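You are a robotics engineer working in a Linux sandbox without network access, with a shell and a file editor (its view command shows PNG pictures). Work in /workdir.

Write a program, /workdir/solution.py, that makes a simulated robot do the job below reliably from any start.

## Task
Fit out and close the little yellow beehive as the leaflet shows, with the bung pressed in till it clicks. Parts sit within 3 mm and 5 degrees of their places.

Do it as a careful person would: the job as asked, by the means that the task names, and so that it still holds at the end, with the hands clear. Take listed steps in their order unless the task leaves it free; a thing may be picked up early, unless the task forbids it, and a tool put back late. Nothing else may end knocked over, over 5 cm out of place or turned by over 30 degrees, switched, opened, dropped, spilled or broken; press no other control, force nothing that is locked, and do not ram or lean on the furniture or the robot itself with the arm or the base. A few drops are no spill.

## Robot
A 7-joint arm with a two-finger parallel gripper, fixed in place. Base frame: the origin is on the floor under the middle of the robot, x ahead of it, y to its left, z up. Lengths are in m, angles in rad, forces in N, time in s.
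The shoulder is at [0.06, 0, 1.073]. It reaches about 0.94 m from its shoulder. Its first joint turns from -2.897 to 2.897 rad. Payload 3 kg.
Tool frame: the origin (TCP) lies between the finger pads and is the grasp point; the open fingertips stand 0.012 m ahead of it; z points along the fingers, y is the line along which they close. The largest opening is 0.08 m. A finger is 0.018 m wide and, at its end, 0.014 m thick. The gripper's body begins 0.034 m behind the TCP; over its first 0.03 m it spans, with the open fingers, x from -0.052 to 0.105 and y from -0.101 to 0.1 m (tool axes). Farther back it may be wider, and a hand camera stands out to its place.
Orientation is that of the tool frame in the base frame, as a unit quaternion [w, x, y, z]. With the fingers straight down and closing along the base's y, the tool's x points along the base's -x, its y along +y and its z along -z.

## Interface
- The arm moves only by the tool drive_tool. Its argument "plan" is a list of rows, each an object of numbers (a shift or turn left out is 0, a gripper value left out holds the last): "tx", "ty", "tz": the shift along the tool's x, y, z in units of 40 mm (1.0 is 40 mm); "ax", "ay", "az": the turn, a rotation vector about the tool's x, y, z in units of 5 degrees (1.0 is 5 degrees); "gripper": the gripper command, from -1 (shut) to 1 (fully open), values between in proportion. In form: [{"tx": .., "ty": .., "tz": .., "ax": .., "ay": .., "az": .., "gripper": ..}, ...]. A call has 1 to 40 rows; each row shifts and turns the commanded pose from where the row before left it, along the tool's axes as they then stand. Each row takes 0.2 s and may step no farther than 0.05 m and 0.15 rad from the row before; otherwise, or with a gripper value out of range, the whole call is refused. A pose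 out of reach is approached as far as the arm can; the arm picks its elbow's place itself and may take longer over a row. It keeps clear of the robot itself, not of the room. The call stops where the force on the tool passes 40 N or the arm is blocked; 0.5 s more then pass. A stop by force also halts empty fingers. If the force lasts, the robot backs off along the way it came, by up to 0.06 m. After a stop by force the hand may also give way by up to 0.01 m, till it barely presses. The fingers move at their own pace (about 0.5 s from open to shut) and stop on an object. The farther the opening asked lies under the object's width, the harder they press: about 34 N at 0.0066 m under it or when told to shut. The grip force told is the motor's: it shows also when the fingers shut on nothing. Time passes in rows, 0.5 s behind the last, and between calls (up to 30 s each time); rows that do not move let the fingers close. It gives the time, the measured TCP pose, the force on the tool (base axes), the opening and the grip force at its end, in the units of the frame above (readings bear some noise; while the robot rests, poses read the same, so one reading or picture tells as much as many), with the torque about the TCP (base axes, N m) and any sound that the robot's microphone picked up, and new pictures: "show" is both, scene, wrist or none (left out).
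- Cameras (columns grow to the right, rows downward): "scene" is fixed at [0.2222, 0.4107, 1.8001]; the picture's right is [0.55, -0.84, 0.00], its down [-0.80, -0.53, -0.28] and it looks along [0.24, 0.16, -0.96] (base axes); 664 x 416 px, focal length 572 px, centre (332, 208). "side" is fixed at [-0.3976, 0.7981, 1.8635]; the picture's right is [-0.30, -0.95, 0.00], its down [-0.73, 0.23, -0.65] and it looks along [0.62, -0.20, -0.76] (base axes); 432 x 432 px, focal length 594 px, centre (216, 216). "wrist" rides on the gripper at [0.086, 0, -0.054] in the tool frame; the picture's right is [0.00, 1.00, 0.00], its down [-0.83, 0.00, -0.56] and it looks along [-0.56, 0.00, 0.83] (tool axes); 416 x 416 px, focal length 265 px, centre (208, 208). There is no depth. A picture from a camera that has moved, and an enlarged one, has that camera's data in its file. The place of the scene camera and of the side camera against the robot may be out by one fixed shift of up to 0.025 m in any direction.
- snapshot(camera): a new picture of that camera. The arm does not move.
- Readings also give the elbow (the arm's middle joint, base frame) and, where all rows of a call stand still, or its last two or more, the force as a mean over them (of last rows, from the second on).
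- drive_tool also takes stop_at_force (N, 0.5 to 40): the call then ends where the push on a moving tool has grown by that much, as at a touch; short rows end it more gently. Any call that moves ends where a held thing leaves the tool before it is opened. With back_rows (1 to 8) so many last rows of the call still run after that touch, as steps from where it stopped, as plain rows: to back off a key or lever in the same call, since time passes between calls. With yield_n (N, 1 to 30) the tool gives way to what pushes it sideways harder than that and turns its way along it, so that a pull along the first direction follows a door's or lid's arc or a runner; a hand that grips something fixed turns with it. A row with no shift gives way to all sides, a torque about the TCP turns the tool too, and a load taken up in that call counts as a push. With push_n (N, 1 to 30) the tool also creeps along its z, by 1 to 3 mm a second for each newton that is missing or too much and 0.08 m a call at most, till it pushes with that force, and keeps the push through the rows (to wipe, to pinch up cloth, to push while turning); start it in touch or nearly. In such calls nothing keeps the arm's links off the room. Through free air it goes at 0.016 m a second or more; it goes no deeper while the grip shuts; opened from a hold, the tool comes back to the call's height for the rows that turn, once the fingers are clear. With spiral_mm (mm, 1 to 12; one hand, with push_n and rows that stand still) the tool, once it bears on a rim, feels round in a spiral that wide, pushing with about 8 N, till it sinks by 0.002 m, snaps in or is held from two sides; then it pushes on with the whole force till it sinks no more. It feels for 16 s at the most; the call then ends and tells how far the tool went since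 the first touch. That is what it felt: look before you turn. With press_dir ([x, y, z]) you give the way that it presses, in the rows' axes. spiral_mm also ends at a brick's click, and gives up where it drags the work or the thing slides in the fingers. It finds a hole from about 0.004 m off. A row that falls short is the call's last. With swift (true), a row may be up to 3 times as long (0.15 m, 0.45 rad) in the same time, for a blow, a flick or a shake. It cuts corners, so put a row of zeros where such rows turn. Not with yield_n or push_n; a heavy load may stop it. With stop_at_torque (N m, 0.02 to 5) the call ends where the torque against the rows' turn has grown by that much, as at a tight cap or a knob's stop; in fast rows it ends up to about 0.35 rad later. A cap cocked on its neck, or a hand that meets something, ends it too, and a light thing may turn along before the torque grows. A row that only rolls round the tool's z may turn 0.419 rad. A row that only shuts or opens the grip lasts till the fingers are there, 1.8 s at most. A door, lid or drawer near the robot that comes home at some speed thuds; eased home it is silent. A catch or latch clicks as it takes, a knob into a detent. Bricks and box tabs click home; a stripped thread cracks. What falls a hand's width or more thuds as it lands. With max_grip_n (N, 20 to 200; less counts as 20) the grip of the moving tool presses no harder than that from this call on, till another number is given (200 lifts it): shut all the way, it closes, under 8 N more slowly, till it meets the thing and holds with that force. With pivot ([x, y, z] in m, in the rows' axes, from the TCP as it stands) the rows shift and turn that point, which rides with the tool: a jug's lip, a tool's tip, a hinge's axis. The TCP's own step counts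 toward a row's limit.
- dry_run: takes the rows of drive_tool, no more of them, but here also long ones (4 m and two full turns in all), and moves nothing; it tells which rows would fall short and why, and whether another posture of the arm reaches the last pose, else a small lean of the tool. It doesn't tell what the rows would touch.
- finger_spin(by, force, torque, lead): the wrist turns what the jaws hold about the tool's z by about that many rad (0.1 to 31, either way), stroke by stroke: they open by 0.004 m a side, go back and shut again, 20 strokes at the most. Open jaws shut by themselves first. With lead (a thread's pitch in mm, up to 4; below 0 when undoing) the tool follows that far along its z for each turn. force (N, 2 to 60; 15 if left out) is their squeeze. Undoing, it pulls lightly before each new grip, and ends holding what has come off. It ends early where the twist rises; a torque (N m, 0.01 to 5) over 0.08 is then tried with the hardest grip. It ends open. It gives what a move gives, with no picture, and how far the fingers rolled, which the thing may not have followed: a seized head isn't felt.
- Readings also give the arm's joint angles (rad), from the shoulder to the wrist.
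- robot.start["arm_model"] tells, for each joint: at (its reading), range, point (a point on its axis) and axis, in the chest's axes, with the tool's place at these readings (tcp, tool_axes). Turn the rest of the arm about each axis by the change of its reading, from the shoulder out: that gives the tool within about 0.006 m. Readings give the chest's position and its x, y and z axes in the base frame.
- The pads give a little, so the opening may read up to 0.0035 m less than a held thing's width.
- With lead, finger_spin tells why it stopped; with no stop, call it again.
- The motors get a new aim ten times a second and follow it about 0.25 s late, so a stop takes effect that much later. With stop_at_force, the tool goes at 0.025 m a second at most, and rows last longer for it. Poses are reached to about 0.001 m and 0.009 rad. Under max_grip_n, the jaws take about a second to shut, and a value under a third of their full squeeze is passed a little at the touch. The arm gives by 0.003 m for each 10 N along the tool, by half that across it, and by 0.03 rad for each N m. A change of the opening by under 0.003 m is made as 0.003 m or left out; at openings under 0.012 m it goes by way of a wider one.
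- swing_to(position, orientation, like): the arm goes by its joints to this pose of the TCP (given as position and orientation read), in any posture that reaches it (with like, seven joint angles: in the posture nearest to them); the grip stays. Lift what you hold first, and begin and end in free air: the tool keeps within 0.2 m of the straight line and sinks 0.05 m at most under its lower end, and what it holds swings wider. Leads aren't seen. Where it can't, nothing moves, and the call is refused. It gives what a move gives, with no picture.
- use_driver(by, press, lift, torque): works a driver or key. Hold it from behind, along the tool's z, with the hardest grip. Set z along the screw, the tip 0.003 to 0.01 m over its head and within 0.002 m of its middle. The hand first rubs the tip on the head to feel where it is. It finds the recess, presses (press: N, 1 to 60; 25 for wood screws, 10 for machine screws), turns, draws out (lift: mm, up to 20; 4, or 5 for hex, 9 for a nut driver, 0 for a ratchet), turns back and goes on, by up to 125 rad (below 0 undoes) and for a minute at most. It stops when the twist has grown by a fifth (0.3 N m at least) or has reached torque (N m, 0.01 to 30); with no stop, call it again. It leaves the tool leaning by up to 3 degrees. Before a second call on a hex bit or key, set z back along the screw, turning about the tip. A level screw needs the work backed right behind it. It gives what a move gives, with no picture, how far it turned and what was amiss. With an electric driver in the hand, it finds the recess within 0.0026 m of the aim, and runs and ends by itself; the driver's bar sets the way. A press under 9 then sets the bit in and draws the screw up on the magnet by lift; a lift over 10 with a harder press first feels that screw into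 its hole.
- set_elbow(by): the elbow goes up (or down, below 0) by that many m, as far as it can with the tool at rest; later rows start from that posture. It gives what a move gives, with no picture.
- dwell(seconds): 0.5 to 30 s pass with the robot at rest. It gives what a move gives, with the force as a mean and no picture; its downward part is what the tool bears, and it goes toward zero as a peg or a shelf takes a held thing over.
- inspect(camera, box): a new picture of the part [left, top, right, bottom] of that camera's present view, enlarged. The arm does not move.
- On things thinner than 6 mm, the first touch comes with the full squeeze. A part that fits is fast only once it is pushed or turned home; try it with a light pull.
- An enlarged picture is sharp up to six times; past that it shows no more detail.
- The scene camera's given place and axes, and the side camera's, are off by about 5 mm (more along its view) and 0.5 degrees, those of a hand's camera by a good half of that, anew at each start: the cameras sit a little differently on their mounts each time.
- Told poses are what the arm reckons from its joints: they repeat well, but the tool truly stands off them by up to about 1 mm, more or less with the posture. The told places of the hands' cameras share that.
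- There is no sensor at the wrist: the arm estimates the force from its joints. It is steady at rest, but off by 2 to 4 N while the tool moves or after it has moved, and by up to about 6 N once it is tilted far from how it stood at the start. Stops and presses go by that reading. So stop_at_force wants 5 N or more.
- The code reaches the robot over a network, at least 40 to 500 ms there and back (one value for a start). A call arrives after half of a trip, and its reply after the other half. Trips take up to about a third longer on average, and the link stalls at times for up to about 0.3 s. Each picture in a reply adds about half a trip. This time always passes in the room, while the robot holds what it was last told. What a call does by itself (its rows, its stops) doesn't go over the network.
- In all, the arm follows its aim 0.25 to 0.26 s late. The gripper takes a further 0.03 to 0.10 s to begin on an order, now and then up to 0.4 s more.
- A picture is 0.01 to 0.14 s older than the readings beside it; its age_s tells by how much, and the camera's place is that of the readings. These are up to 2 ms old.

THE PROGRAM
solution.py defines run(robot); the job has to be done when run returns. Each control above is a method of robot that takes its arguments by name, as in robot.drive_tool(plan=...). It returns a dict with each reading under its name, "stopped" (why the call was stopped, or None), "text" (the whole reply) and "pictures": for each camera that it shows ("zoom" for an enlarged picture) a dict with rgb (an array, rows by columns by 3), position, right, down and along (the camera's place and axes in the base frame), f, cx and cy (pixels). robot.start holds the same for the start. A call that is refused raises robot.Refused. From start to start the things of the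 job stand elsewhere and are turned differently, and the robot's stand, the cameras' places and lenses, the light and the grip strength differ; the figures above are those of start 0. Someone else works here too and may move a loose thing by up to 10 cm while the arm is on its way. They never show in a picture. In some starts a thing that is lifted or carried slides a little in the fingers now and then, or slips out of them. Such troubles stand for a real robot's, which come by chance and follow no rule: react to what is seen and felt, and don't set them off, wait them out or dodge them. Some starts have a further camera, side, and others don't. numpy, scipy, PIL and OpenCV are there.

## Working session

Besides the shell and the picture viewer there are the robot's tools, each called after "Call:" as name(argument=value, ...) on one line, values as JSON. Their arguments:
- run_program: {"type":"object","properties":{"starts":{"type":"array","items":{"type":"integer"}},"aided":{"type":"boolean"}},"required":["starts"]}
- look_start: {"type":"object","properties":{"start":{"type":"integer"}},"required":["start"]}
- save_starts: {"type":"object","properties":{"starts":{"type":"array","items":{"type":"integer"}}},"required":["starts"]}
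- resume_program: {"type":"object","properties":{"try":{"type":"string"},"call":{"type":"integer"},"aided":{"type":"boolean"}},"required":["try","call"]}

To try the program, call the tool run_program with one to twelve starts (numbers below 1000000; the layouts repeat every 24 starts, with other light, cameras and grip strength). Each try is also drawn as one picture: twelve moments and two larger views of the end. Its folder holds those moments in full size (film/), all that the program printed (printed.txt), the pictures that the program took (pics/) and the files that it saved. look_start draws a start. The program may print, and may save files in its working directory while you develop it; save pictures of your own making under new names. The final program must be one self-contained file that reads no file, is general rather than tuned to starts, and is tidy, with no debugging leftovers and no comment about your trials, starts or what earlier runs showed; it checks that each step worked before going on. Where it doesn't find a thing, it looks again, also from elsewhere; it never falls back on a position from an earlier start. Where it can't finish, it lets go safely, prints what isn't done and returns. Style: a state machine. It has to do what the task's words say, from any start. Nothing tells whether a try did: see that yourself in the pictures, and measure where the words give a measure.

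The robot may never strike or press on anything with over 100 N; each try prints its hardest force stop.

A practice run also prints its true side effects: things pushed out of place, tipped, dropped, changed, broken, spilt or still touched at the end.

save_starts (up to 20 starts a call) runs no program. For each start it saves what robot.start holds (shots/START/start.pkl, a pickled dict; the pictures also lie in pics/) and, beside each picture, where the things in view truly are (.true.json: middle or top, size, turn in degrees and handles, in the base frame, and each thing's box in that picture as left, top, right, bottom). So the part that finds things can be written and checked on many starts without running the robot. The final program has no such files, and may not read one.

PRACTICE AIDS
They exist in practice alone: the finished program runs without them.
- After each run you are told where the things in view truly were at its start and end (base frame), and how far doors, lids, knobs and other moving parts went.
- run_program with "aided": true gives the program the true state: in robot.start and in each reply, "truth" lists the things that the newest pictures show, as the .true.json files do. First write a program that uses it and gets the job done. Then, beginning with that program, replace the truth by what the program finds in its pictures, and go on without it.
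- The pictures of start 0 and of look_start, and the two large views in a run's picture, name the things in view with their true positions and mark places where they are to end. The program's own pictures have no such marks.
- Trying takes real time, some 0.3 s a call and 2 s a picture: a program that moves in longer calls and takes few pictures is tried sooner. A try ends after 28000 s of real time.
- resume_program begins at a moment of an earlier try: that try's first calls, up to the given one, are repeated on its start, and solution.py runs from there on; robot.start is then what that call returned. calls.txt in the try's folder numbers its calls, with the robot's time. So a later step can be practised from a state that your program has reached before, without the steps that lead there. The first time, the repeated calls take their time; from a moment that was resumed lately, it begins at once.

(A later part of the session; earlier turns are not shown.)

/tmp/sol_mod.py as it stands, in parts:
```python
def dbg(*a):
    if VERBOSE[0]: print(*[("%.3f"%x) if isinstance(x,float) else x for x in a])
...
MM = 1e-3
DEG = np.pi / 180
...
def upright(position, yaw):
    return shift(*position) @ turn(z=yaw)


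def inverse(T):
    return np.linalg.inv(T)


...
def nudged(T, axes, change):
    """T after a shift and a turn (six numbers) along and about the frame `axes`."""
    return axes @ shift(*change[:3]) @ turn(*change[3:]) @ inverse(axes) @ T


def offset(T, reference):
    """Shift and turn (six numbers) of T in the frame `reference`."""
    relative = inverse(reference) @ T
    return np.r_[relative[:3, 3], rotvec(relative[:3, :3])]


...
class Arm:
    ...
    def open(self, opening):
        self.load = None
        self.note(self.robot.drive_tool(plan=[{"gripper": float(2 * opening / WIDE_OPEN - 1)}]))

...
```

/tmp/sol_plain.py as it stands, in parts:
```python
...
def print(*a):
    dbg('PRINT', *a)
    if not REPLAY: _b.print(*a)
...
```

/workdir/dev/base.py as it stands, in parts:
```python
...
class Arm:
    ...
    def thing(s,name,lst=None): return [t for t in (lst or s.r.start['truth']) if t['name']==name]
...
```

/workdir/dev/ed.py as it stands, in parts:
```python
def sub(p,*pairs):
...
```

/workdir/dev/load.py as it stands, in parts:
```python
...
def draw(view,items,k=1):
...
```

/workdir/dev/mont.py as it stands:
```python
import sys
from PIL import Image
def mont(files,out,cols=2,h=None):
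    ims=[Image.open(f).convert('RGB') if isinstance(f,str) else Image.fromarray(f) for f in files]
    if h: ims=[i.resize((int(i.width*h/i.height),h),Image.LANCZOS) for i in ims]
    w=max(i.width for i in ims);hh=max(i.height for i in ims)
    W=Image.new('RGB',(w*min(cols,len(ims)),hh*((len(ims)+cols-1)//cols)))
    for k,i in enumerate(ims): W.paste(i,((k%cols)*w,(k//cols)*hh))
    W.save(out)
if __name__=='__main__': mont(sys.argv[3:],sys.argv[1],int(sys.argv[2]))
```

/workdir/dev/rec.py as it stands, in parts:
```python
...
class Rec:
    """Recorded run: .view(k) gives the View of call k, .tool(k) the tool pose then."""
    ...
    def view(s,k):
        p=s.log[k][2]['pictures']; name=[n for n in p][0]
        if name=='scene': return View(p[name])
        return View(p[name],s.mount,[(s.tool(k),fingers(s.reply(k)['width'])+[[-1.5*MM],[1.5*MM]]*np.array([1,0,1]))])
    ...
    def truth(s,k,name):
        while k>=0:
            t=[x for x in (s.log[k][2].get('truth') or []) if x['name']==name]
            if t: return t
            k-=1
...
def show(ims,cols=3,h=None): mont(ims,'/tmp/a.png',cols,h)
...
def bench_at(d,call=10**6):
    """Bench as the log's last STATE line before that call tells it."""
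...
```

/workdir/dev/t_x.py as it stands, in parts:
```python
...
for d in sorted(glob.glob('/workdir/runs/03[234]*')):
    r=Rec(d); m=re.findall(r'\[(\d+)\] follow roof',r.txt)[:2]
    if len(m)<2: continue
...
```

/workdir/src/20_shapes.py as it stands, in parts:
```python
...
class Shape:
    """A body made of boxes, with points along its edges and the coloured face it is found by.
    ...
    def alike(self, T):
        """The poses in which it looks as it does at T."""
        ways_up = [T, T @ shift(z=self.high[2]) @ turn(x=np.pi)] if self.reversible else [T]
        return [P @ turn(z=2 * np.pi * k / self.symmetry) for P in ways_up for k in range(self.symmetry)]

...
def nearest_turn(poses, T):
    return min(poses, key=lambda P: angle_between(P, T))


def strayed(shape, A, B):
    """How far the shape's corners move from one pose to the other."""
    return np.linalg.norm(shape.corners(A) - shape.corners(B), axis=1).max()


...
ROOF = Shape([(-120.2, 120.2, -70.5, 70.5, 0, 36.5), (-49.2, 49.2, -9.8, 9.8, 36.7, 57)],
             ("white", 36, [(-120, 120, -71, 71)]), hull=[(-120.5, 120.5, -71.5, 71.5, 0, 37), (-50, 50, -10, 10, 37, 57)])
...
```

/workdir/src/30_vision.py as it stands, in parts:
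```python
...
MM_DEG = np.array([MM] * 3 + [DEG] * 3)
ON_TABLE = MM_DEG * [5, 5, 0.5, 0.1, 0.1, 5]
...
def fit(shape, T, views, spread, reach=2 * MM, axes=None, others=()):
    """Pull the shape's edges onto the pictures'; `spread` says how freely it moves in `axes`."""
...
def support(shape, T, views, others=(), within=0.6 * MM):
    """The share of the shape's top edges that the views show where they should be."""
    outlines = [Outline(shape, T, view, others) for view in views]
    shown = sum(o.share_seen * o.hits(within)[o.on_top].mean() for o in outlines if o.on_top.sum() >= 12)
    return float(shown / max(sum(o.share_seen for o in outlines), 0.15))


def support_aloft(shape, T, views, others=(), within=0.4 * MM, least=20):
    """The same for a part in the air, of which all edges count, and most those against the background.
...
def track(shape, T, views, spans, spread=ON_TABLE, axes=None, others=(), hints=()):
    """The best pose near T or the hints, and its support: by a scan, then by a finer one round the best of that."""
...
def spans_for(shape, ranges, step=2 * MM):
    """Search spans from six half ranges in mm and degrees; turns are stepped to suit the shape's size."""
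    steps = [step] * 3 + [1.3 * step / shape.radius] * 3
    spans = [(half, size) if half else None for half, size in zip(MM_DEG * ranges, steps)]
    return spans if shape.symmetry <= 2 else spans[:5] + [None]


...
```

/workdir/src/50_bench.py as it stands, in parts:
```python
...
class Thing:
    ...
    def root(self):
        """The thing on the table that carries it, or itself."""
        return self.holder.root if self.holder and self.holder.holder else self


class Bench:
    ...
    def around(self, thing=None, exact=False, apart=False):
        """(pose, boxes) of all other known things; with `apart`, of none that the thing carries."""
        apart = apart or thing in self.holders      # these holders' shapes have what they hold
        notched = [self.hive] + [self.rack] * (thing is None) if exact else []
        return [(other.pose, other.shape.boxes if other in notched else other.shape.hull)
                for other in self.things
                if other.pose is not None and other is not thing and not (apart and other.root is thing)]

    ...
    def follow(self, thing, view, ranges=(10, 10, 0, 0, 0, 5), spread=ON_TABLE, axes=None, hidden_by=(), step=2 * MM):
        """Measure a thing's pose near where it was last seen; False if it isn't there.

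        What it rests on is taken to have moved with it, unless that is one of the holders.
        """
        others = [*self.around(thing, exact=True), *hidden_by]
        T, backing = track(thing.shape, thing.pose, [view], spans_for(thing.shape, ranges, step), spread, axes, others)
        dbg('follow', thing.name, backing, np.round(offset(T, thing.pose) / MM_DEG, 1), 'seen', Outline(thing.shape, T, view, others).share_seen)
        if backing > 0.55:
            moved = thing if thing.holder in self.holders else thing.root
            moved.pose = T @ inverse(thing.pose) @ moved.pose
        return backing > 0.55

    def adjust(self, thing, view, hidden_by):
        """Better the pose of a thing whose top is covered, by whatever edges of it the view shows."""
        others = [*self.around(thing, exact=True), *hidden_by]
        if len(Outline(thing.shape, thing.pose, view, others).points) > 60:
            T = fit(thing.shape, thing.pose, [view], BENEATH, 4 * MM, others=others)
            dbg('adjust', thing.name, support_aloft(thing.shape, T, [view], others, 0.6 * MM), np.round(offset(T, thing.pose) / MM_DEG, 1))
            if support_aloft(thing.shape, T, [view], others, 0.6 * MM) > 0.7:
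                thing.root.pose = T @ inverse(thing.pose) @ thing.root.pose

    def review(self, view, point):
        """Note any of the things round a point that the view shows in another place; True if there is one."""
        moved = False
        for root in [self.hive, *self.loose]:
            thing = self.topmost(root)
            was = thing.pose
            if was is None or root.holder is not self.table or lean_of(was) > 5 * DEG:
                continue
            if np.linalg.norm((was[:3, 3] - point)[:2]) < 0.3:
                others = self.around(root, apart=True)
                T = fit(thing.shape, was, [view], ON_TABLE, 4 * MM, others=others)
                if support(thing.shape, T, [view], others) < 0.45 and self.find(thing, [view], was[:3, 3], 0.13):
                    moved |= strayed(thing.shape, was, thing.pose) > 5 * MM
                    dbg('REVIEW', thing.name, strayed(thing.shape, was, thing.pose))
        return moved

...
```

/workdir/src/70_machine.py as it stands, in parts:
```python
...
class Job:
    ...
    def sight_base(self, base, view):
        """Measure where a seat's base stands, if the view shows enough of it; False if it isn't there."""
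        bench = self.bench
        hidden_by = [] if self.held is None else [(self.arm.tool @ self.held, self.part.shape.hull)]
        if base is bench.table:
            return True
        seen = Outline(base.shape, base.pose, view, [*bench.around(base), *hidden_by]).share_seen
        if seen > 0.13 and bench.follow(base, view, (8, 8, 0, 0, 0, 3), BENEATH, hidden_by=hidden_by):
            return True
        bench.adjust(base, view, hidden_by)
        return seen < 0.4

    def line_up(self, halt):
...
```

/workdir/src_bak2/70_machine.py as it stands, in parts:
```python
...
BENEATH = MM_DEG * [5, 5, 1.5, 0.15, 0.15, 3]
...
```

```bash
cd /workdir; cat dev/rec.py; cat dev/t_pose.py; cat dev/build.sh; cat dev/hook.py; cat dev/ev.py; ls dev; diff <(sed -n '/^ROOF/,/^$/p' solution.py) <(sed -n '/^ROOF/,/^$/p' src/20_shapes.py)
```

```text
from load import *
import re
class Rec:
    """Recorded run: .view(k) gives the View of call k, .tool(k) the tool pose then."""
    def __init__(s,d):
        if not d.startswith('/'): d=(glob.glob('/workdir/runs/%s'%d)+glob.glob('/workdir/runs/%s_*'%d))[0]
        s.d=d; s.log=sum((pickle.load(open(f,'rb')) for f in sorted(glob.glob(d+'/rec*.pkl'))),[]); s.txt=open(d+'/log.txt').read()
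        m=re.findall(r'mount \[([^\]]*)\]',s.txt)
        s.mount=nudged(np.eye(4),np.eye(4),np.array(m[-1].split(),float)*MM_DEG) if m else np.eye(4)
    def reply(s,k):
        while 'position' not in s.log[k][2]: k-=1
        return s.log[k][2]
    def tool(s,k):
        r=s.reply(k); w,x,y,z=r['orientation']; return pose(Rotation.from_quat([x,y,z,w]).as_matrix(),r['position'])
    def view(s,k):
        p=s.log[k][2]['pictures']; name=[n for n in p][0]
        if name=='scene': return View(p[name])
        return View(p[name],s.mount,[(s.tool(k),fingers(s.reply(k)['width'])+[[-1.5*MM],[1.5*MM]]*np.array([1,0,1]))])
    def pics(s): return [k for k,c in enumerate(s.log) if c[0] in('snapshot','inspect')]
    def truth(s,k,name):
        while k>=0:
            t=[x for x in (s.log[k][2].get('truth') or []) if x['name']==name]
            if t: return t
            k-=1
    def img(s,k):
        p=s.log[k][2]['pictures']; return np.asarray(p[[n for n in p][0]]['rgb'])
    def T(s,k,name,near=None):
        t=s.truth(k,name); 
        if near is not None: t=sorted(t,key=lambda x:np.linalg.norm(np.array(x['centre'])-near))
        return t[0]
def show(ims,cols=3,h=None): mont(ims,'/tmp/a.png',cols,h)
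class _R: pass
def bench_at(d,call=10**6):
    """Bench as the log's last STATE line before that call tells it."""
    d=(glob.glob('/workdir/runs/%s'%d)+glob.glob('/workdir/runs/%s_*'%d))[0]; txt=open(d+'/log.txt').read()
    m=[x for x in re.finditer(r'\[(\d+)\] STATE (.*)',txt) if int(x[1])<=call][-1]
    r=_R(); r.start=pickle.load(open('/workdir/shots/0/start.pkl','rb'))
    if glob.glob(d+'/rec*.pkl'): r.start=pickle.load(open(sorted(glob.glob(d+'/rec*.pkl'))[0],'rb'))[0][2]
    b=Bench(Arm(r)); names={t.name:t for t in [b.table,*b.things]}; st=eval(m[2])
    mm=re.findall(r'mount \[([^\]]*)\]',txt); b.arm.mount=nudged(np.eye(4),np.eye(4),np.array(mm[-1].split(),float)*MM_DEG)
    P={n:None if T is None else pose(Rotation.from_matrix(np.array(T)[:,:3]).as_matrix(),np.array(T)[:,3]) for n,h,T in st}
    for n,h,T in st:
        b.lodge(names[n],names.get(h),None if T is None else (inverse(P[h]) if h else np.eye(4))@P[n])
    first=eval(re.search(r'STATE (.*)',txt)[1]); c=np.vstack([names[n].shape.corners(inverse(b.table.pose)@np.vstack([T,[0,0,0,1]])) for n,h,T in first if h=='table' and n!='leaflet' and T])
    b.extent=ConvexHull(c[:,:2]).equations
    return b
# t_pose.py RUN CALL : plan for the part in the last FOUND pose before that call
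from rec import *
import sys,time
def found(run,call):
    b=bench_at(run,call); txt=Rec(run).txt
    m=[x for x in re.finditer(r'\[(\d+)\] FOUND! \S+ \S+ \[([^\]]*)\]',txt) if int(x[1])<=call][-1]
    name=[x for x in re.finditer(r'\[(\d+)\] == RECOVER (.*)',txt) if int(x[1])<=call][-1][2]
    T=nudged(b.hive.pose,b.hive.pose,np.array(m[2].split(),float)*MM_DEG)
    steps=leaflet_steps(b); step=[s for s in steps if s.part.name==name][0]
    T=nearest_turn(step.part.shape.alike(T),b.hive.pose)
    b.lodge(step.part,b.table,inverse(b.table.pose)@T)
    return b,Planner(b,steps),step
def tell(b,p,step):
    t=time.time(); pl=p.plan(step)
    if not pl: print('no plan; picks',len(p.picks(step.part,step.part.pose,p.handles[step.part])),round(time.time()-t),'s'); return
    tool=step.part.pose@pl.pick@pl.grip.entry
    print('cost %.1f'%pl.cost,'grip',np.round(pl.grip.tool[:3,3]/MM),'w',pl.grip.width,'z',np.round(tool[:3,2],2),'aside' if pl.step.aside else 'direct',pl.step.base.name,np.round(offset(pl.step.goal@pl.place,pl.step.base.pose)/MM_DEG),'z',np.round((pl.step.goal@pl.place@pl.grip.tool)[:3,2],2),round(time.time()-t),'s')
    return pl
if __name__=='__main__':
    for a in sys.argv[1:]:
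        run,call=a.split(':'); tell(*found(run,int(call)))
def tshove(b,p,step):
    t=time.time(); s=p.shove(step.part)
    print('shove',s and (np.round(offset(s[0],b.hive.pose)[:3]/MM),np.round(s[0][:3,2],2),np.round((s[1]-s[0])[:3,3]@b.hive.pose[:3,:3]/MM)),round(time.time()-t),'s')
    if s: step.part.pose=s[2]; tell(b,p,step)
#!/bin/bash
# build.sh [extra files] : dev build with recorder;  build.sh final : clean build
cd /workdir
if [ "$1" = final ]; then cat src/*.py > solution.py; else cat src/*.py "$@" dev/hook.py > solution.py; fi
python -m py_compile solution.py && rm -rf __pycache__ && wc -l solution.py


import pickle as _pickle, builtins as _b, time as _time, traceback as _tb
np.set_printoptions(precision=4, suppress=True, linewidth=200)
_run = run
TRUTH = []
REPLAY = False
_LOG = []
def dbg(*a):
    line = '[%d] ' % (len(REC.log) - 1) + ' '.join(('%.3f' % x) if isinstance(x, float) else str(x) for x in a)
    _LOG.append(line)
    if REPLAY: _b.print(line)
def print(*a):
    dbg('PRINT', *a)
    if not REPLAY: _b.print(*a)
class _Rec:
    def __init__(s, robot):
        s._r = robot; s.start = robot.start; s.Refused = robot.Refused; s.log = [('start', {}, robot.start)]
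        TRUTH[:] = robot.start.get('truth') or []
    def __getattr__(s, name):
        def call(**kw):
            r = getattr(s._r, name)(**kw); s.log.append((name, kw, r))
            if r.get('truth'): TRUTH[:] = r['truth']
            if r.get('stopped'): dbg('   STOP', r['stopped'][:150], r.get('position'), r.get('force'))
            if name == 'drive_tool' and 'out of reach' in r['text']: dbg('   UNREACHED!', r.get('out of reach, approached as far as the arm can', '')[:100])
            for k in r:
                if 'sound' in k or 'hear' in k: dbg('   SOUND', k, r[k])
            return r
        return call
def run(robot):
    global REC
    REC = _Rec(robot)
    try:
        _run(REC)
        if TRUTH: REC.snapshot(camera='scene')
    except Exception:
        dbg('EXC', _tb.format_exc()); raise
    finally:
        if not REPLAY:
            dbg('cpu', _time.process_time())
            open('log.txt', 'w').write('\n'.join(_LOG) + '\n')
            for k in range(0, len(REC.log), 150): _pickle.dump(REC.log[k:k + 150], open('rec%02d.pkl' % (k // 150), 'wb'))
# ev.py RUNPREFIX... : one-line score of aided runs from the last truth, plus notable log lines
import sys,pickle,glob,re,numpy as np
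SEAT={'queen excluder':[(46,0,54)],'bee feeder':[(73,0,54)],'comb frame':[(x,0,57) for x in(22,-12,-46,-80)],'entrance block':[(-30,-73,21)],'crown board':[(0,0,110)],'feed hole bung':[(0,0,109)],'hive roof':[(0,0,118.5)]}
def score(tr):
    h=[t for t in tr if 'mating' in t['name']][0]; a=np.radians(h['yaw']); R=np.array([[np.cos(a),-np.sin(a),0],[np.sin(a),np.cos(a),0],[0,0,1]])
    o=np.array([*h['centre'][:2],h['foot_top_z'][0]])+R@[0,.018,0]; out=[]; ok=True
    for n,seats in SEAT.items():
        ts=[t for t in tr if t['name']==n]
        for s in seats:
            if not ts: out.append('?'); ok=False; continue
            t=min(ts,key=lambda t:np.linalg.norm((t['centre']-o)@R*1000-s)); d=np.linalg.norm((t['centre']-o)@R*1000-s)
            ang=max(abs((t['yaw']-h['yaw']+90)%180-90)*('bung' not in n),t['tilt'])
            out.append('%.1f'%d+('/%d'%ang if ang>1 else '')); ok&=bool(d<3 and ang<5)
    return ('OK  ' if ok else 'BAD ')+' '.join(out)
for p in sys.argv[1:]:
  for d in sorted(glob.glob('/workdir/runs/%s*'%p),key=lambda d:(d.split('_')[0],int(d.split('start')[-1].split('_')[0]))):
    try: log=sum((pickle.load(open(f,'rb')) for f in sorted(glob.glob(d+'/rec*.pkl'))),[]); txt=open(d+'/log.txt').read()
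    except Exception as e: print(d,e); continue
    tr={}
    for c in log:
        new={}
        for t in c[2].get('truth') or []: new.setdefault(t['name'],[]).append(t)
        for k,v in new.items():
            if len(v)>=len(tr.get(k,[])): tr[k]=v
    tr=sum(tr.values(),[])
    notes=[]
    for m in re.finditer(r'\[(\d+)\] +(SLIPPED|BLOCKED|EXC|PRINT|REVIEW \w+ \w*|HELD1|INSERT FAILED|BASE NOT|== SEARCH|SOUND heard (?!snap)\w+|[A-Z]{4,}!\S*)',txt): notes.append('%s@%s'%(m[2].strip().replace('== ','').replace('SOUND heard ',''),m[1]))
    print(d.split('/')[-1],len(log),score(tr) if tr else '',' '.join(notes)[:330])
base.py
build.sh
cal.pkl
data.py
dimfit.py
dims.py
drops.py
e1.py
e2.py
e3.py
e4.py
e5.py
e6.py
ed.py
errs.py
ev.py
hook.py
joints.py
lg
load.py
mk.sh
mont.py
moved.py
rec.py
rng
series.py
slides.py
t_cal.py
t_dims2.py
t_dims3.py
t_find.py
t_held.py
t_hunt.py
t_plan.py
t_pose.py
t_slide.py
t_track.py
t_why.py
t_x.py
t_y.py
tools.py
topmap.py
truths.py
v.py
1c1
< ROOF = Shape([(-120.2, 120.2, -70.5, 70.5, 0, 36.5), (-49.2, 49.2, -9.8, 9.8, 36.5, 57)],
---
> ROOF = Shape([(-120.2, 120.2, -70.5, 70.5, 0, 36.5), (-49.2, 49.2, -9.8, 9.8, 36.7, 57)],
```

```bash
cd /workdir; for d in runs/*; do n=$(ls $d/rec*.pkl 2>/dev/null | wc -l); [ $n -gt 0 ] && echo -n "$(basename $d) "; done; echo; df -h /workdir | tail -1; cd dev; cat errs.py | head -40; cat rng; cat lg; ./rng 034_start10 455 505 170
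```

```text
011_start0 012_start0 013_start0 014_start0 015_start0 016_start10 016_start3 016_start4 016_start6 016_start7 018_start10 018_start2 018_start3 018_start4 018_start6 018_start7 019_start1 019_start28 019_start30 020_start1 020_start28 020_start32 020_start34 021_start3 022_start27 023_start25 024_start5 024_start54 025_start29 025_start78 026_start24 026_start26 026_start33 026_start35 032_start36 032_start37 032_start38 032_start39 033_start2 033_start36 033_start38 033_start39 034_start10 034_start11 034_start12 034_start36 034_start4 034_start6 
/dev/vda        252G  4.3G   77G   6% /
import sys,pickle,glob,re,numpy as np
np.set_printoptions(precision=1,suppress=True,linewidth=200)
SEAT={'queen excluder':[(46,0,54)],'bee feeder':[(73,0,54)],'comb frame':[(x,0,57) for x in(22,-12,-46,-80)],'entrance block':[(-30,-73,21)],'crown board':[(0,0,110)],'feed hole bung':[(0,0,109)],'hive roof':[(0,0,118.5)]}
for p in sys.argv[1:]:
  for d in sorted(glob.glob('/workdir/runs/%s*'%p)):
    log=sum((pickle.load(open(f,'rb')) for f in sorted(glob.glob(d+'/rec*.pkl'))),[])
    tr={}
    for c in log:
        new={}
        for t in c[2].get('truth') or []: new.setdefault(t['name'],[]).append(t)
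        for k,v in new.items():
            if len(v)>=len(tr.get(k,[])): tr[k]=v
    tr=sum(tr.values(),[])
    if not tr: continue
    h=[t for t in tr if 'mating' in t['name']][0]; a=np.radians(h['yaw']); R=np.array([[np.cos(a),-np.sin(a),0],[np.sin(a),np.cos(a),0],[0,0,1]])
    o=np.array([*h['centre'][:2],h['foot_top_z'][0]])+R@[0,.018,0]; out=[]
    for n,seats in SEAT.items():
        for s in seats:
            e=min(((t['centre']-o)@R*1000-s for t in tr if t['name']==n),key=np.linalg.norm)
            out.append('%4.1f,%4.1f'%tuple(e[:2]) if np.linalg.norm(e)<9 else '    -    ')
    print(d.split('/')[-1][:3]+d.split('start')[1].rjust(4),'|'.join(out))
#!/bin/bash
W=${4:-105} /workdir/dev/lg $1 | awk -F'[][]' -v a=$2 -v b=$3 '$2>=a && $2<=b' | grep -v "STOP touch\|lookout\|at grasp"; echo
#!/bin/bash
# lg RUN [from-pattern] : condensed log
grep -v "STATE\|  at \|travel \|== LOC\|== CAR\|== REL\|== CHE\|== GRA\|== INS" $(ls -d /workdir/runs/$1 /workdir/runs/$1_* 2>/dev/null | head -1)/log.txt | sed 's/stopped in row [0-9]*: the force on the tool changed by as much as was asked[^[]*/touch /; s/  */ /g; s/-0\. /0 /g; s/ 0\. / 0 /g' | cut -c1-${W:-120} | sed -n "/${2:-.}/,\$p"
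[460] == CHOOSE roof
[460] plan 0.677 [-1.7 0 52. ] tilt 16 entry [ 0 0. 0 0. 0 0.] drop 0.000
[464] follow roof 0.971 [-0.6 -1.3 -0.7 0 0. 0.1] seen 0.839
[466] follow roof 0.879 [ 5.8 -0.5 -0.4 0 0 0. ] seen 0.552
[477] shut 20.000 [ 0.09 -0.15 -0.92 0.09 0.35 -0.17] [-0.5 -1.5 2.2]
[482] HELD1 0.647 [ 0.3 -0.1 -0.7 -0.1 -1.1 0 ]
[493] mouth True [ 0.4 -0.4 3.2 -0.1 -0.7 0.1]
[494] down False [ 0.3 -0.5 3.2 -0.1 -0.7 0.1] [-0.5 -0.4 -5. ]
[498] adjust hive body 0.946 [-0.9 -1.2 0.4 0 0 -0.4]
[498] CHECK roof 0.624 [ 2.1 -0.8 0 0 0.1 1.7] rival 0.988 [ 2.6 -0.5 2.1 -0.6 3. 0.6]
[501] follow hive body 0.832 [ 0.6 1. -0.6 0 0 0.2] seen 0.197
[501] CHECK roof 0.493 [ 1.8 -0.8 0.1 -0.1 0.4 1.6] rival 0.902 [ 2.6 -0.5 2.1 -0.6 3.1 0.6]
[503] CHECK roof 0.439 [-0.2 1.3 0 -0.1 0.2 -0.6] rival 0.410 [-2.8 0.8 1.9 0.3 0.7 -0.4]
[503] == FINISH 
[504] cpu 71.693
```

```bash
cd /workdir/dev; cat load.py | head -20; cat > t_roof.py <<'EOF'
from rec import *
import sys
runs=[os.path.basename(d) for d in sorted(glob.glob('/workdir/runs/0[23]*')) if glob.glob(d+'/rec*.pkl')]
OLD=Shape([(-120.2, 120.2, -70.5, 70.5, 0, 36.5), (-49.2, 49.2, -9.8, 9.8, 36.5, 57)],("white", 36, [(-120, 120, -71, 71)]), hull=[(-120.5, 120.5, -71.5, 71.5, 0, 37), (-50, 50, -10, 10, 37, 57)])
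for run in runs:
    txt=open('/workdir/runs/%s/log.txt'%run).read()
    ks=[int(k) for k in re.findall(r'\[(\d+)\] follow roof',txt)][:2]
    if len(ks)<2: continue
    r=Rec(run); t=r.truth(ks[0],'hive roof')
    if not t: continue
    t=t[0]; T=upright((*t['centre'][:2],t['foot_top_z'][0]),t['yaw']*DEG)
    out=[]
    for sh in (OLD,ROOF):
        P=nudged(T,T,MM_DEG*[1,-1,0,0,0,0.3])
        for k in ks:
            v=r.view(k)
            Q,b=track(sh,P,[v],spans_for(sh,(10,10,0,0,0,10)))
            F=fit(sh,P,[v],ON_TABLE,2*MM); fb=support(sh,F,[v])
            out.append('%4.1f %4.1f %.2f/%4.1f %4.1f %.2f'%(*offset(Q,T)[:2]/MM,b,*offset(F,T)[:2]/MM,fb))
            if k==ks[0]: P=Q
    print(run[:3]+run.split('start')[1].rjust(3),' | '.join(out))
EOF
python t_roof.py
```

```text
import glob,sys
_src='def dbg(*a):\n    if VERBOSE[0]: print(*[("%.3f"%x) if isinstance(x,float) else x for x in a])\nVERBOSE=[True]\n'+''.join(open(f).read() for f in sorted(glob.glob('/workdir/src/*.py')))
open('/tmp/sol_mod.py','w').write(_src)
sys.path.insert(0,'/tmp')
from sol_mod import *
from mont import mont
import pickle,json,time
np.set_printoptions(precision=4,suppress=True,linewidth=200)
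def draw(view,items,k=1):
    im=np.clip(view.image,0,255).astype(np.uint8).copy()
    if k!=1: im=cv2.resize(im,None,fx=k,fy=k,interpolation=cv2.INTER_CUBIC)
    for it in items:
        o=Outline(it[0],it[1],view,it[2] if len(it)>2 else ())
        if not len(o.points): continue
        m,w=o.measure(0.8*MM)
        for u,mm,ww,sc in zip(o.pixels,m,w,o.scale):
            ok=ww>0.1 and abs(mm)<max(.6*MM*sc,.9)
            y,x=int(u[1]*k),int(u[0]*k); im[y:y+(k>1)+1,x:x+(k>1)+1]=(0,255,0) if ok else (255,0,255)
    return imTraceback (most recent call last):
  File "/workdir/dev/t_roof.py", line 3, in <module>
    runs=[os.path.basename(d) for d in sorted(glob.glob('/workdir/runs/0[23]*')) if glob.glob(d+'/rec*.pkl')]
          ^^
NameError: name 'os' is not defined. Did you forget to import 'os'?
```

```bash
cd /workdir/dev; sed -i 's/^import sys$/import sys,os/' t_roof.py; python t_roof.py
```

```text
020  1  1.0  0.0 0.91/ 1.1  0.0 0.85 |  1.2  0.1 0.87/ 1.3  0.1 0.87 |  1.0  0.0 0.92/ 1.0  0.0 0.85 |  1.0  0.2 0.88/ 1.1  0.1 0.88
020 28 -0.9 -0.7 0.76/-0.5 -0.8 0.61 |  1.0  0.0 0.90/ 0.6  0.0 0.91 | -0.8 -0.7 0.78/-0.4 -0.8 0.62 |  0.9  0.0 0.90/ 0.6  0.0 0.91
020 32  0.5  0.2 1.00/ 0.5  0.2 1.00 |  0.3  0.0 0.89/ 0.3  0.0 0.89 |  0.5  0.2 1.00/ 0.5  0.2 1.00 |  0.7  0.0 0.91/ 0.0  0.1 0.86
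025 29 -1.9 -0.5 0.72/ 2.0 -0.4 0.68 | -1.7 -0.6 0.69/-2.0 -0.6 0.69 | -1.7 -0.5 0.75/ 2.0 -0.4 0.68 | -1.7 -0.6 0.70/-1.9 -0.6 0.69
032 37 -0.2  0.3 1.00/-0.3 -0.3 0.54 |  0.3 -0.1 0.94/ 0.3 -0.1 0.94 | -0.2  0.3 1.00/-0.3 -0.3 0.55 |  0.3 -0.1 0.93/ 0.3 -0.1 0.93
033  2  0.3  0.0 1.00/ 0.4 -0.0 1.00 | -0.4 -0.0 0.90/-0.2 -0.0 0.89 |  0.3  0.0 1.00/ 0.4 -0.0 1.00 | -0.2 -0.0 0.89/-0.2 -0.0 0.89
033 38  0.7  0.3 0.83/ 0.7  0.3 0.83 | -0.6  0.2 0.92/-0.6  0.2 0.92 |  0.7  0.3 0.83/ 0.7  0.3 0.83 | -0.4  0.1 0.91/-0.4  0.1 0.91
033 39  0.0  0.0 0.87/ 1.4  0.0 0.86 |  1.1 -0.3 0.91/ 1.1 -0.3 0.91 |  0.0  0.0 0.87/ 1.4  0.0 0.86 |  0.9 -0.3 0.90/ 0.9 -0.3 0.90
034 10  1.2 -1.1 0.84/ 1.3 -1.0 0.75 | -2.9 -0.0 0.51/ 0.0 -1.1 0.51 |  1.2 -1.1 0.82/ 1.3 -1.0 0.73 | -3.0 -1.1 0.53/-0.0 -1.1 0.50
034 11 -1.3  0.2 0.97/-0.4  0.2 0.89 | -1.1  0.0 0.88/-1.1  0.0 0.88 | -1.3  0.2 0.97/-0.4  0.2 0.90 | -1.0  0.0 0.88/-1.0  0.0 0.88
034 12  2.5 -1.0 0.65/ 1.4 -1.1 0.64 |  1.4 -1.1 0.68/ 2.3 -1.0 0.67 |  2.3 -1.0 0.66/ 1.0 -1.1 0.58 |  1.3 -1.1 0.70/ 1.9 -1.1 0.69
034 36  1.1  1.6 1.00/ 1.1  1.5 1.00 |  0.9  1.1 0.92/ 0.9  1.1 0.92 |  1.2  1.6 1.00/ 1.1  1.5 1.00 |  0.8  1.1 0.91/ 0.8  1.1 0.91
034  4  0.1 -0.1 1.00/ 0.1 -0.1 1.00 |  0.6  0.5 0.91/ 0.6  0.5 0.91 |  0.2 -0.1 1.00/ 0.2 -0.1 1.00 |  0.8  0.5 0.90/ 0.8  0.5 0.90
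034  6  0.4 -0.8 0.95/ 0.4 -0.8 0.95 | -0.2 -1.0 0.91/-0.2 -1.0 0.91 |  0.3 -0.8 0.94/ 0.3 -0.8 0.94 | -0.3 -1.0 0.88/-0.3 -1.0 0.88
```

```bash
cd /workdir/dev; cat > /tmp/t.py <<'EOF'
from rec import *
ims=[]
for run,ks in (('034_start10',(464,466)),('034_start12',None)):
    r=Rec(run); ks=ks or [int(k) for k in re.findall(r'\[(\d+)\] follow roof',r.txt)][:2]
    t=r.truth(ks[0],'hive roof')[0]; T=upright((*t['centre'][:2],t['foot_top_z'][0]),t['yaw']*DEG)
    b=bench_at(run,ks[0]); print(t, offset(nearest_turn(ROOF.alike(b.roof.pose),T),T)/MM_DEG)
    P=nearest_turn(ROOF.alike(b.roof.pose),T)
    for k in ks:
        v=r.view(k); P,bk=track(ROOF,P,[v],spans_for(ROOF,(10,10,0,0,0,10))); print(k,bk,offset(P,T)/MM_DEG, v.size, v.f)
        ims.append(draw(v,[(ROOF,P)]))
show(ims,2)
EOF
PYTHONPATH=. python /tmp/t.py
```

```text
Traceback (most recent call last):
  File "/tmp/t.py", line 1, in <module>
    from rec import *
  File "/workdir/dev/rec.py", line 1, in <module>
    from load import *
  File "/workdir/dev/load.py", line 5, in <module>
    from sol_mod import *
  File "/tmp/sol_mod.py", line 13, in <module>
    import cv2
ModuleNotFoundError: No module named 'cv2'
```

View /tmp/a.png

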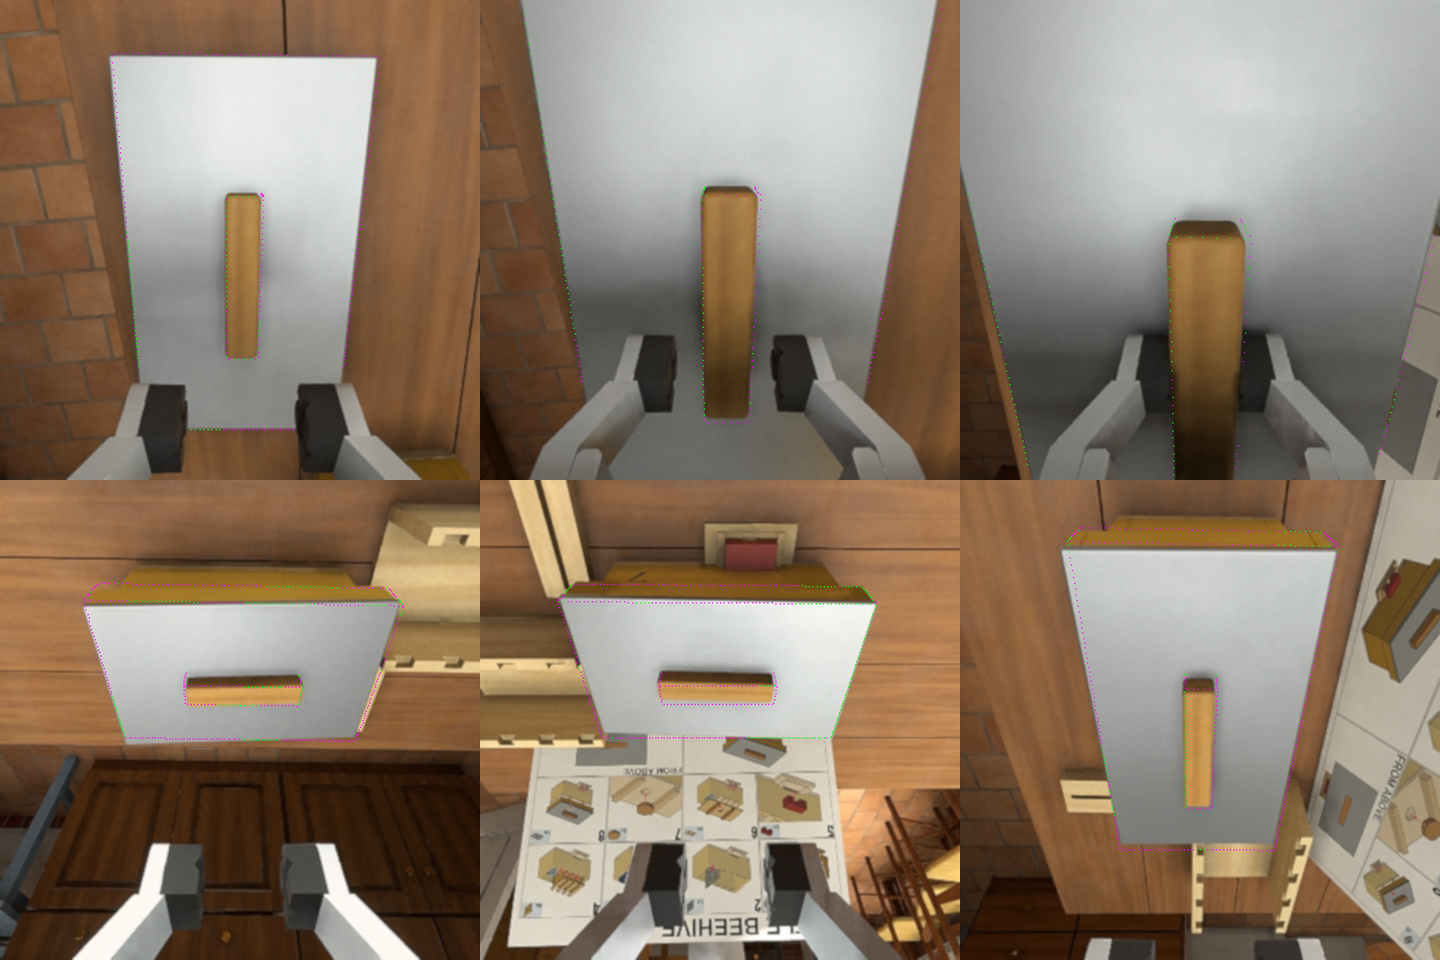

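```bash
cd /workdir/dev; cat > /tmp/t.py <<'EOF'
from rec import *
import os
runs=[os.path.basename(d) for d in sorted(glob.glob('/workdir/runs/03*')) if glob.glob(d+'/rec*.pkl')]
for run in runs:
    txt=open('/workdir/runs/%s/log.txt'%run).read()
    ks=[int(k) for k in re.findall(r'\[(\d+)\] follow roof',txt)][:2]
    if len(ks)<2: continue
    r=Rec(run)
    t=r.truth(ks[0],'hive roof')[0]; T=upright((*t['centre'][:2],t['foot_top_z'][0]),t['yaw']*DEG)
    b=bench_at(run,ks[0]); P=nearest_turn(ROOF.alike(b.roof.pose),T); out=[np.round(offset(P,T)[:3]/MM,1)]
    for k in ks:
        v=r.view(k); F=fit(ROOF,P,[v],ON_TABLE,1.5*MM); P,bk=track(ROOF,P,[v],spans_for(ROOF,(10,10,0,0,0,10)))
        out+=['|',np.round(offset(P,T)[:3]/MM,1),round(bk,2),np.round(offset(F,T)[:3]/MM,1),round(support(ROOF,F,[v]),2)]
    print(run[:3]+run.split('start')[1].rjust(3),*out)
EOF
PYTHONPATH=.:$PYTHONPATH python /tmp/t.py
```

```text
032 37 [ 0.5  0.8 -0.4] | [-0.1  0.3 -0.4] 1.0 [-0.1  0.3 -0.4] 1.0 | [ 0.4 -0.1 -0. ] 0.93 [ 0.4 -0.1 -0. ] 0.93
033  2 [-1.  -0.1 -0.4] | [ 0.2  0.  -0.8] 1.0 [-1.1  0.  -0.8] 0.88 | [-0.2 -0.  -0.2] 0.89 [-0.2 -0.  -0.2] 0.89
033 38 [-0.2 -0.1 -0.9] | [-0.5  0.3 -0.5] 0.95 [-0.5  0.3 -0.5] 0.95 | [-0.4  0.1 -0.2] 0.92 [-0.5  0.1 -0.2] 0.92
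033 39 [ 0.4 -0.3 -0.3] | [ 0.  -0.  -0.5] 0.87 [ 0.  -0.  -0.5] 0.87 | [ 0.9 -0.3 -0.1] 0.91 [ 0.9 -0.3 -0.1] 0.91
034 10 [ 0.3 -2.2 -1. ] | [ 0.9 -0.9 -1.7] 0.97 [-0.3 -1.2 -1.1] 0.79 | [-0.5 -0.5 -2.1] 0.91 [ 1.  -0.4 -2.1] 0.86
034 11 [0.4 1.1 0.6] | [-0.2  0.2  0.2] 0.95 [-0.2  0.2  0.2] 0.95 | [-0.7  0.   0.5] 0.88 [-0.7  0.   0.5] 0.88
034 12 [ 0.9 -0.9 -1.6] | [ 0.7 -1.4 -2. ] 0.98 [ 0.8 -1.4 -2. ] 0.98 | [ 0.2 -1.2 -1.6] 0.88 [ 0.3 -1.3 -1.6] 0.88
034 36 [0.2 2.1 0.2] | [1.2 1.6 0.2] 1.0 [1.2 1.6 0.2] 1.0 | [0.8 1.1 0.6] 0.92 [0.8 1.1 0.6] 0.91
034  4 [ 0.6 -0.1 -0.1] | [ 0.2 -0.1 -0.5] 1.0 [ 0.2 -0.1 -0.5] 1.0 | [ 0.9  0.5 -0.2] 0.89 [ 0.8  0.5 -0.2] 0.9
034  6 [-0.1 -1.4 -1.2] | [-1.  -0.8 -0.8] 0.87 [ 0.1 -0.8 -0.9] 0.86 | [-0.3 -0.9 -0.5] 0.88 [-0.4 -0.9 -0.5] 0.88
```

```bash
cd /workdir/dev; cat > /tmp/e.py <<'EOF'
from ed import sub
sub('50_bench.py',
("""        others = [*self.around(thing, exact=True), *hidden_by]
        T, backing = track(thing.shape, thing.pose, [view], spans_for(thing.shape, ranges, step), spread, axes, others)
""","""        shape, others = thing.shape, [*self.around(thing, exact=True), *hidden_by]
        T, backing = track(shape, thing.pose, [view], spans_for(shape, ranges, step), spread, axes, others)
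        if strayed(shape, T, thing.pose) > 3 * MM:      # a far pose has to fit clearly better
            stayed = fit(shape, thing.pose, [view], spread, 1.5 * MM, axes, others)
            dbg('far', thing.name, backing, np.round(offset(T, thing.pose) / MM_DEG, 1), support(shape, stayed, [view], others))
            if support(shape, stayed, [view], others) > backing - 0.1:
                T, backing = stayed, support(shape, stayed, [view], others)
"""),
(("    def adjust(self","    def review"),'''    def adjust(self, thing, view, hidden_by):
        """Better the pose of a thing whose top is covered, by whatever edges of it the view shows; True if it does."""
        others = [*self.around(thing, exact=True), *hidden_by]
        T = fit(thing.shape, thing.pose, [view], BENEATH, 4 * MM, others=others)
        backing = support_aloft(thing.shape, T, [view], others, 0.6 * MM, 45)
        dbg('adjust', thing.name, backing, np.round(offset(T, thing.pose) / MM_DEG, 1))
        if backing > 0.7:
            thing.root.pose = T @ inverse(thing.pose) @ thing.root.pose
        return backing > 0.7

'''))
sub('70_machine.py',
("""        if seen > 0.13 and bench.follow(base, view, (8, 8, 0, 0, 0, 3), BENEATH, hidden_by=hidden_by):
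            return True
        bench.adjust(base, view, hidden_by)
        return seen < 0.4
""","""        if seen < 0.4 and bench.adjust(base, view, hidden_by):
            return True
        return seen > 0.13 and bench.follow(base, view, (8, 8, 0, 0, 0, 3), BENEATH, hidden_by=hidden_by) or seen < 0.4
"""))
EOF
cat ed.py; PYTHONPATH=.:$PYTHONPATH python /tmp/e.py; grep -n "def adjust" -A14 ../src/50_bench.py; cat /workdir/runs/034*/log.txt | grep -E "follow (hive|crown)" | awk '{print $NF}' | sort -n | awk '{a[int($1*10)]++} END{for(k=0;k<=10;k++) printf "%d:%d ",k,a[k]}'; cat /workdir/runs/034*/log.txt | grep -E "adjust" | cut -c1-90 | head -40
```

```text
def sub(p,*pairs):
    p='/workdir/src/'+p if '/' not in p else p
    s=open(p).read()
    for a,b in pairs:
        if isinstance(a,tuple):
            i=s.index(a[0]); j=s.index(a[1],i) if a[1] else len(s); s=s[:i]+b+s[j:]
        else:
            assert s.count(a)==1,(p,a,s.count(a)); s=s.replace(a,b)
    open(p,'w').write(s)
125:    def adjust(self, thing, view, hidden_by):
126-        """Better the pose of a thing whose top is covered, by whatever edges of it the view shows; True if it does."""
127-        others = [*self.around(thing, exact=True), *hidden_by]
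128-        T = fit(thing.shape, thing.pose, [view], BENEATH, 4 * MM, others=others)
129-        backing = support_aloft(thing.shape, T, [view], others, 0.6 * MM, 45)
130-        dbg('adjust', thing.name, backing, np.round(offset(T, thing.pose) / MM_DEG, 1))
131-        if backing > 0.7:
132-            thing.root.pose = T @ inverse(thing.pose) @ thing.root.pose
133-        return backing > 0.7
134-
135-    def review(self, view, point):
136-        """Note any of the things round a point that the view shows in another place; True if there is one."""
137-        moved = False
138-        for root in [self.hive, *self.loose]:
139-            thing = self.topmost(root)
0:0 1:18 2:18 3:11 4:21 5:33 6:30 7:29 8:15 9:24 10:0 [498] adjust hive body 0.946 [-0.9 -1.2  0.4 -0.   0.  -0.4]
[421] adjust hive body 0.673 [-0.6  0.5  0.   0.   0.   0.1]
[373] adjust hive body 0.594 [ 0.5  0.   0.1  0.1 -0.   0.4]
[376] adjust hive body 0.233 [ 0.2 -0.3  0.1  0.   0.   0.5]
[387] adjust hive body 0.200 [ 0.8  0.6  0.1 -0.   0.  -0.1]
[390] adjust hive body 0.289 [ 0.5 -0.3  0.1  0.1  0.   0.5]
[392] adjust hive body 0.308 [ 1.9 -0.3  0.2  0.  -0.  -0.3]
[412] adjust hive body 0.694 [ 0.8  0.   0.3  0.  -0.   0.4]
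[425] adjust hive body 0.898 [ 0.1  0.3 -0.3  0.  -0.  -0.2]
[439] adjust hive body 0.419 [-0.8 -0.  -0.1  0.   0.  -0. ]
[441] adjust hive body 0.488 [-0.1  0.5 -0.4  0.   0.  -0.1]
[444] adjust hive body 0.495 [-0.9  0.5 -0.4 -0.   0.  -0.1]
[461] adjust hive body 0.981 [-0.9  0.5 -0.1  0.  -0.  -0. ]
[525] adjust hive body 0.890 [ 0.5  0.5 -0.2  0.  -0.  -0.4]
[554] adjust hive body 1.000 [-0.1 -0.1  0.3  0.1 -0.  -0. ]
[568] adjust hive body 0.978 [-0.6 -0.4  0.5 -0.   0.   0. ]
[671] adjust hive body 0.987 [-0.2 -0.8  0.4 -0.  -0.  -0.2]
[518] adjust hive body 1.000 [ 0.5 -0.4  0.3  0.1  0.  -0.2]
[528] adjust hive body 0.892 [-0.7 -0.4  0.4 -0.  -0.   0.4]
[581] adjust hive body 0.998 [ 0.3  0.4  0.4 -0.   0.  -0.8]
```

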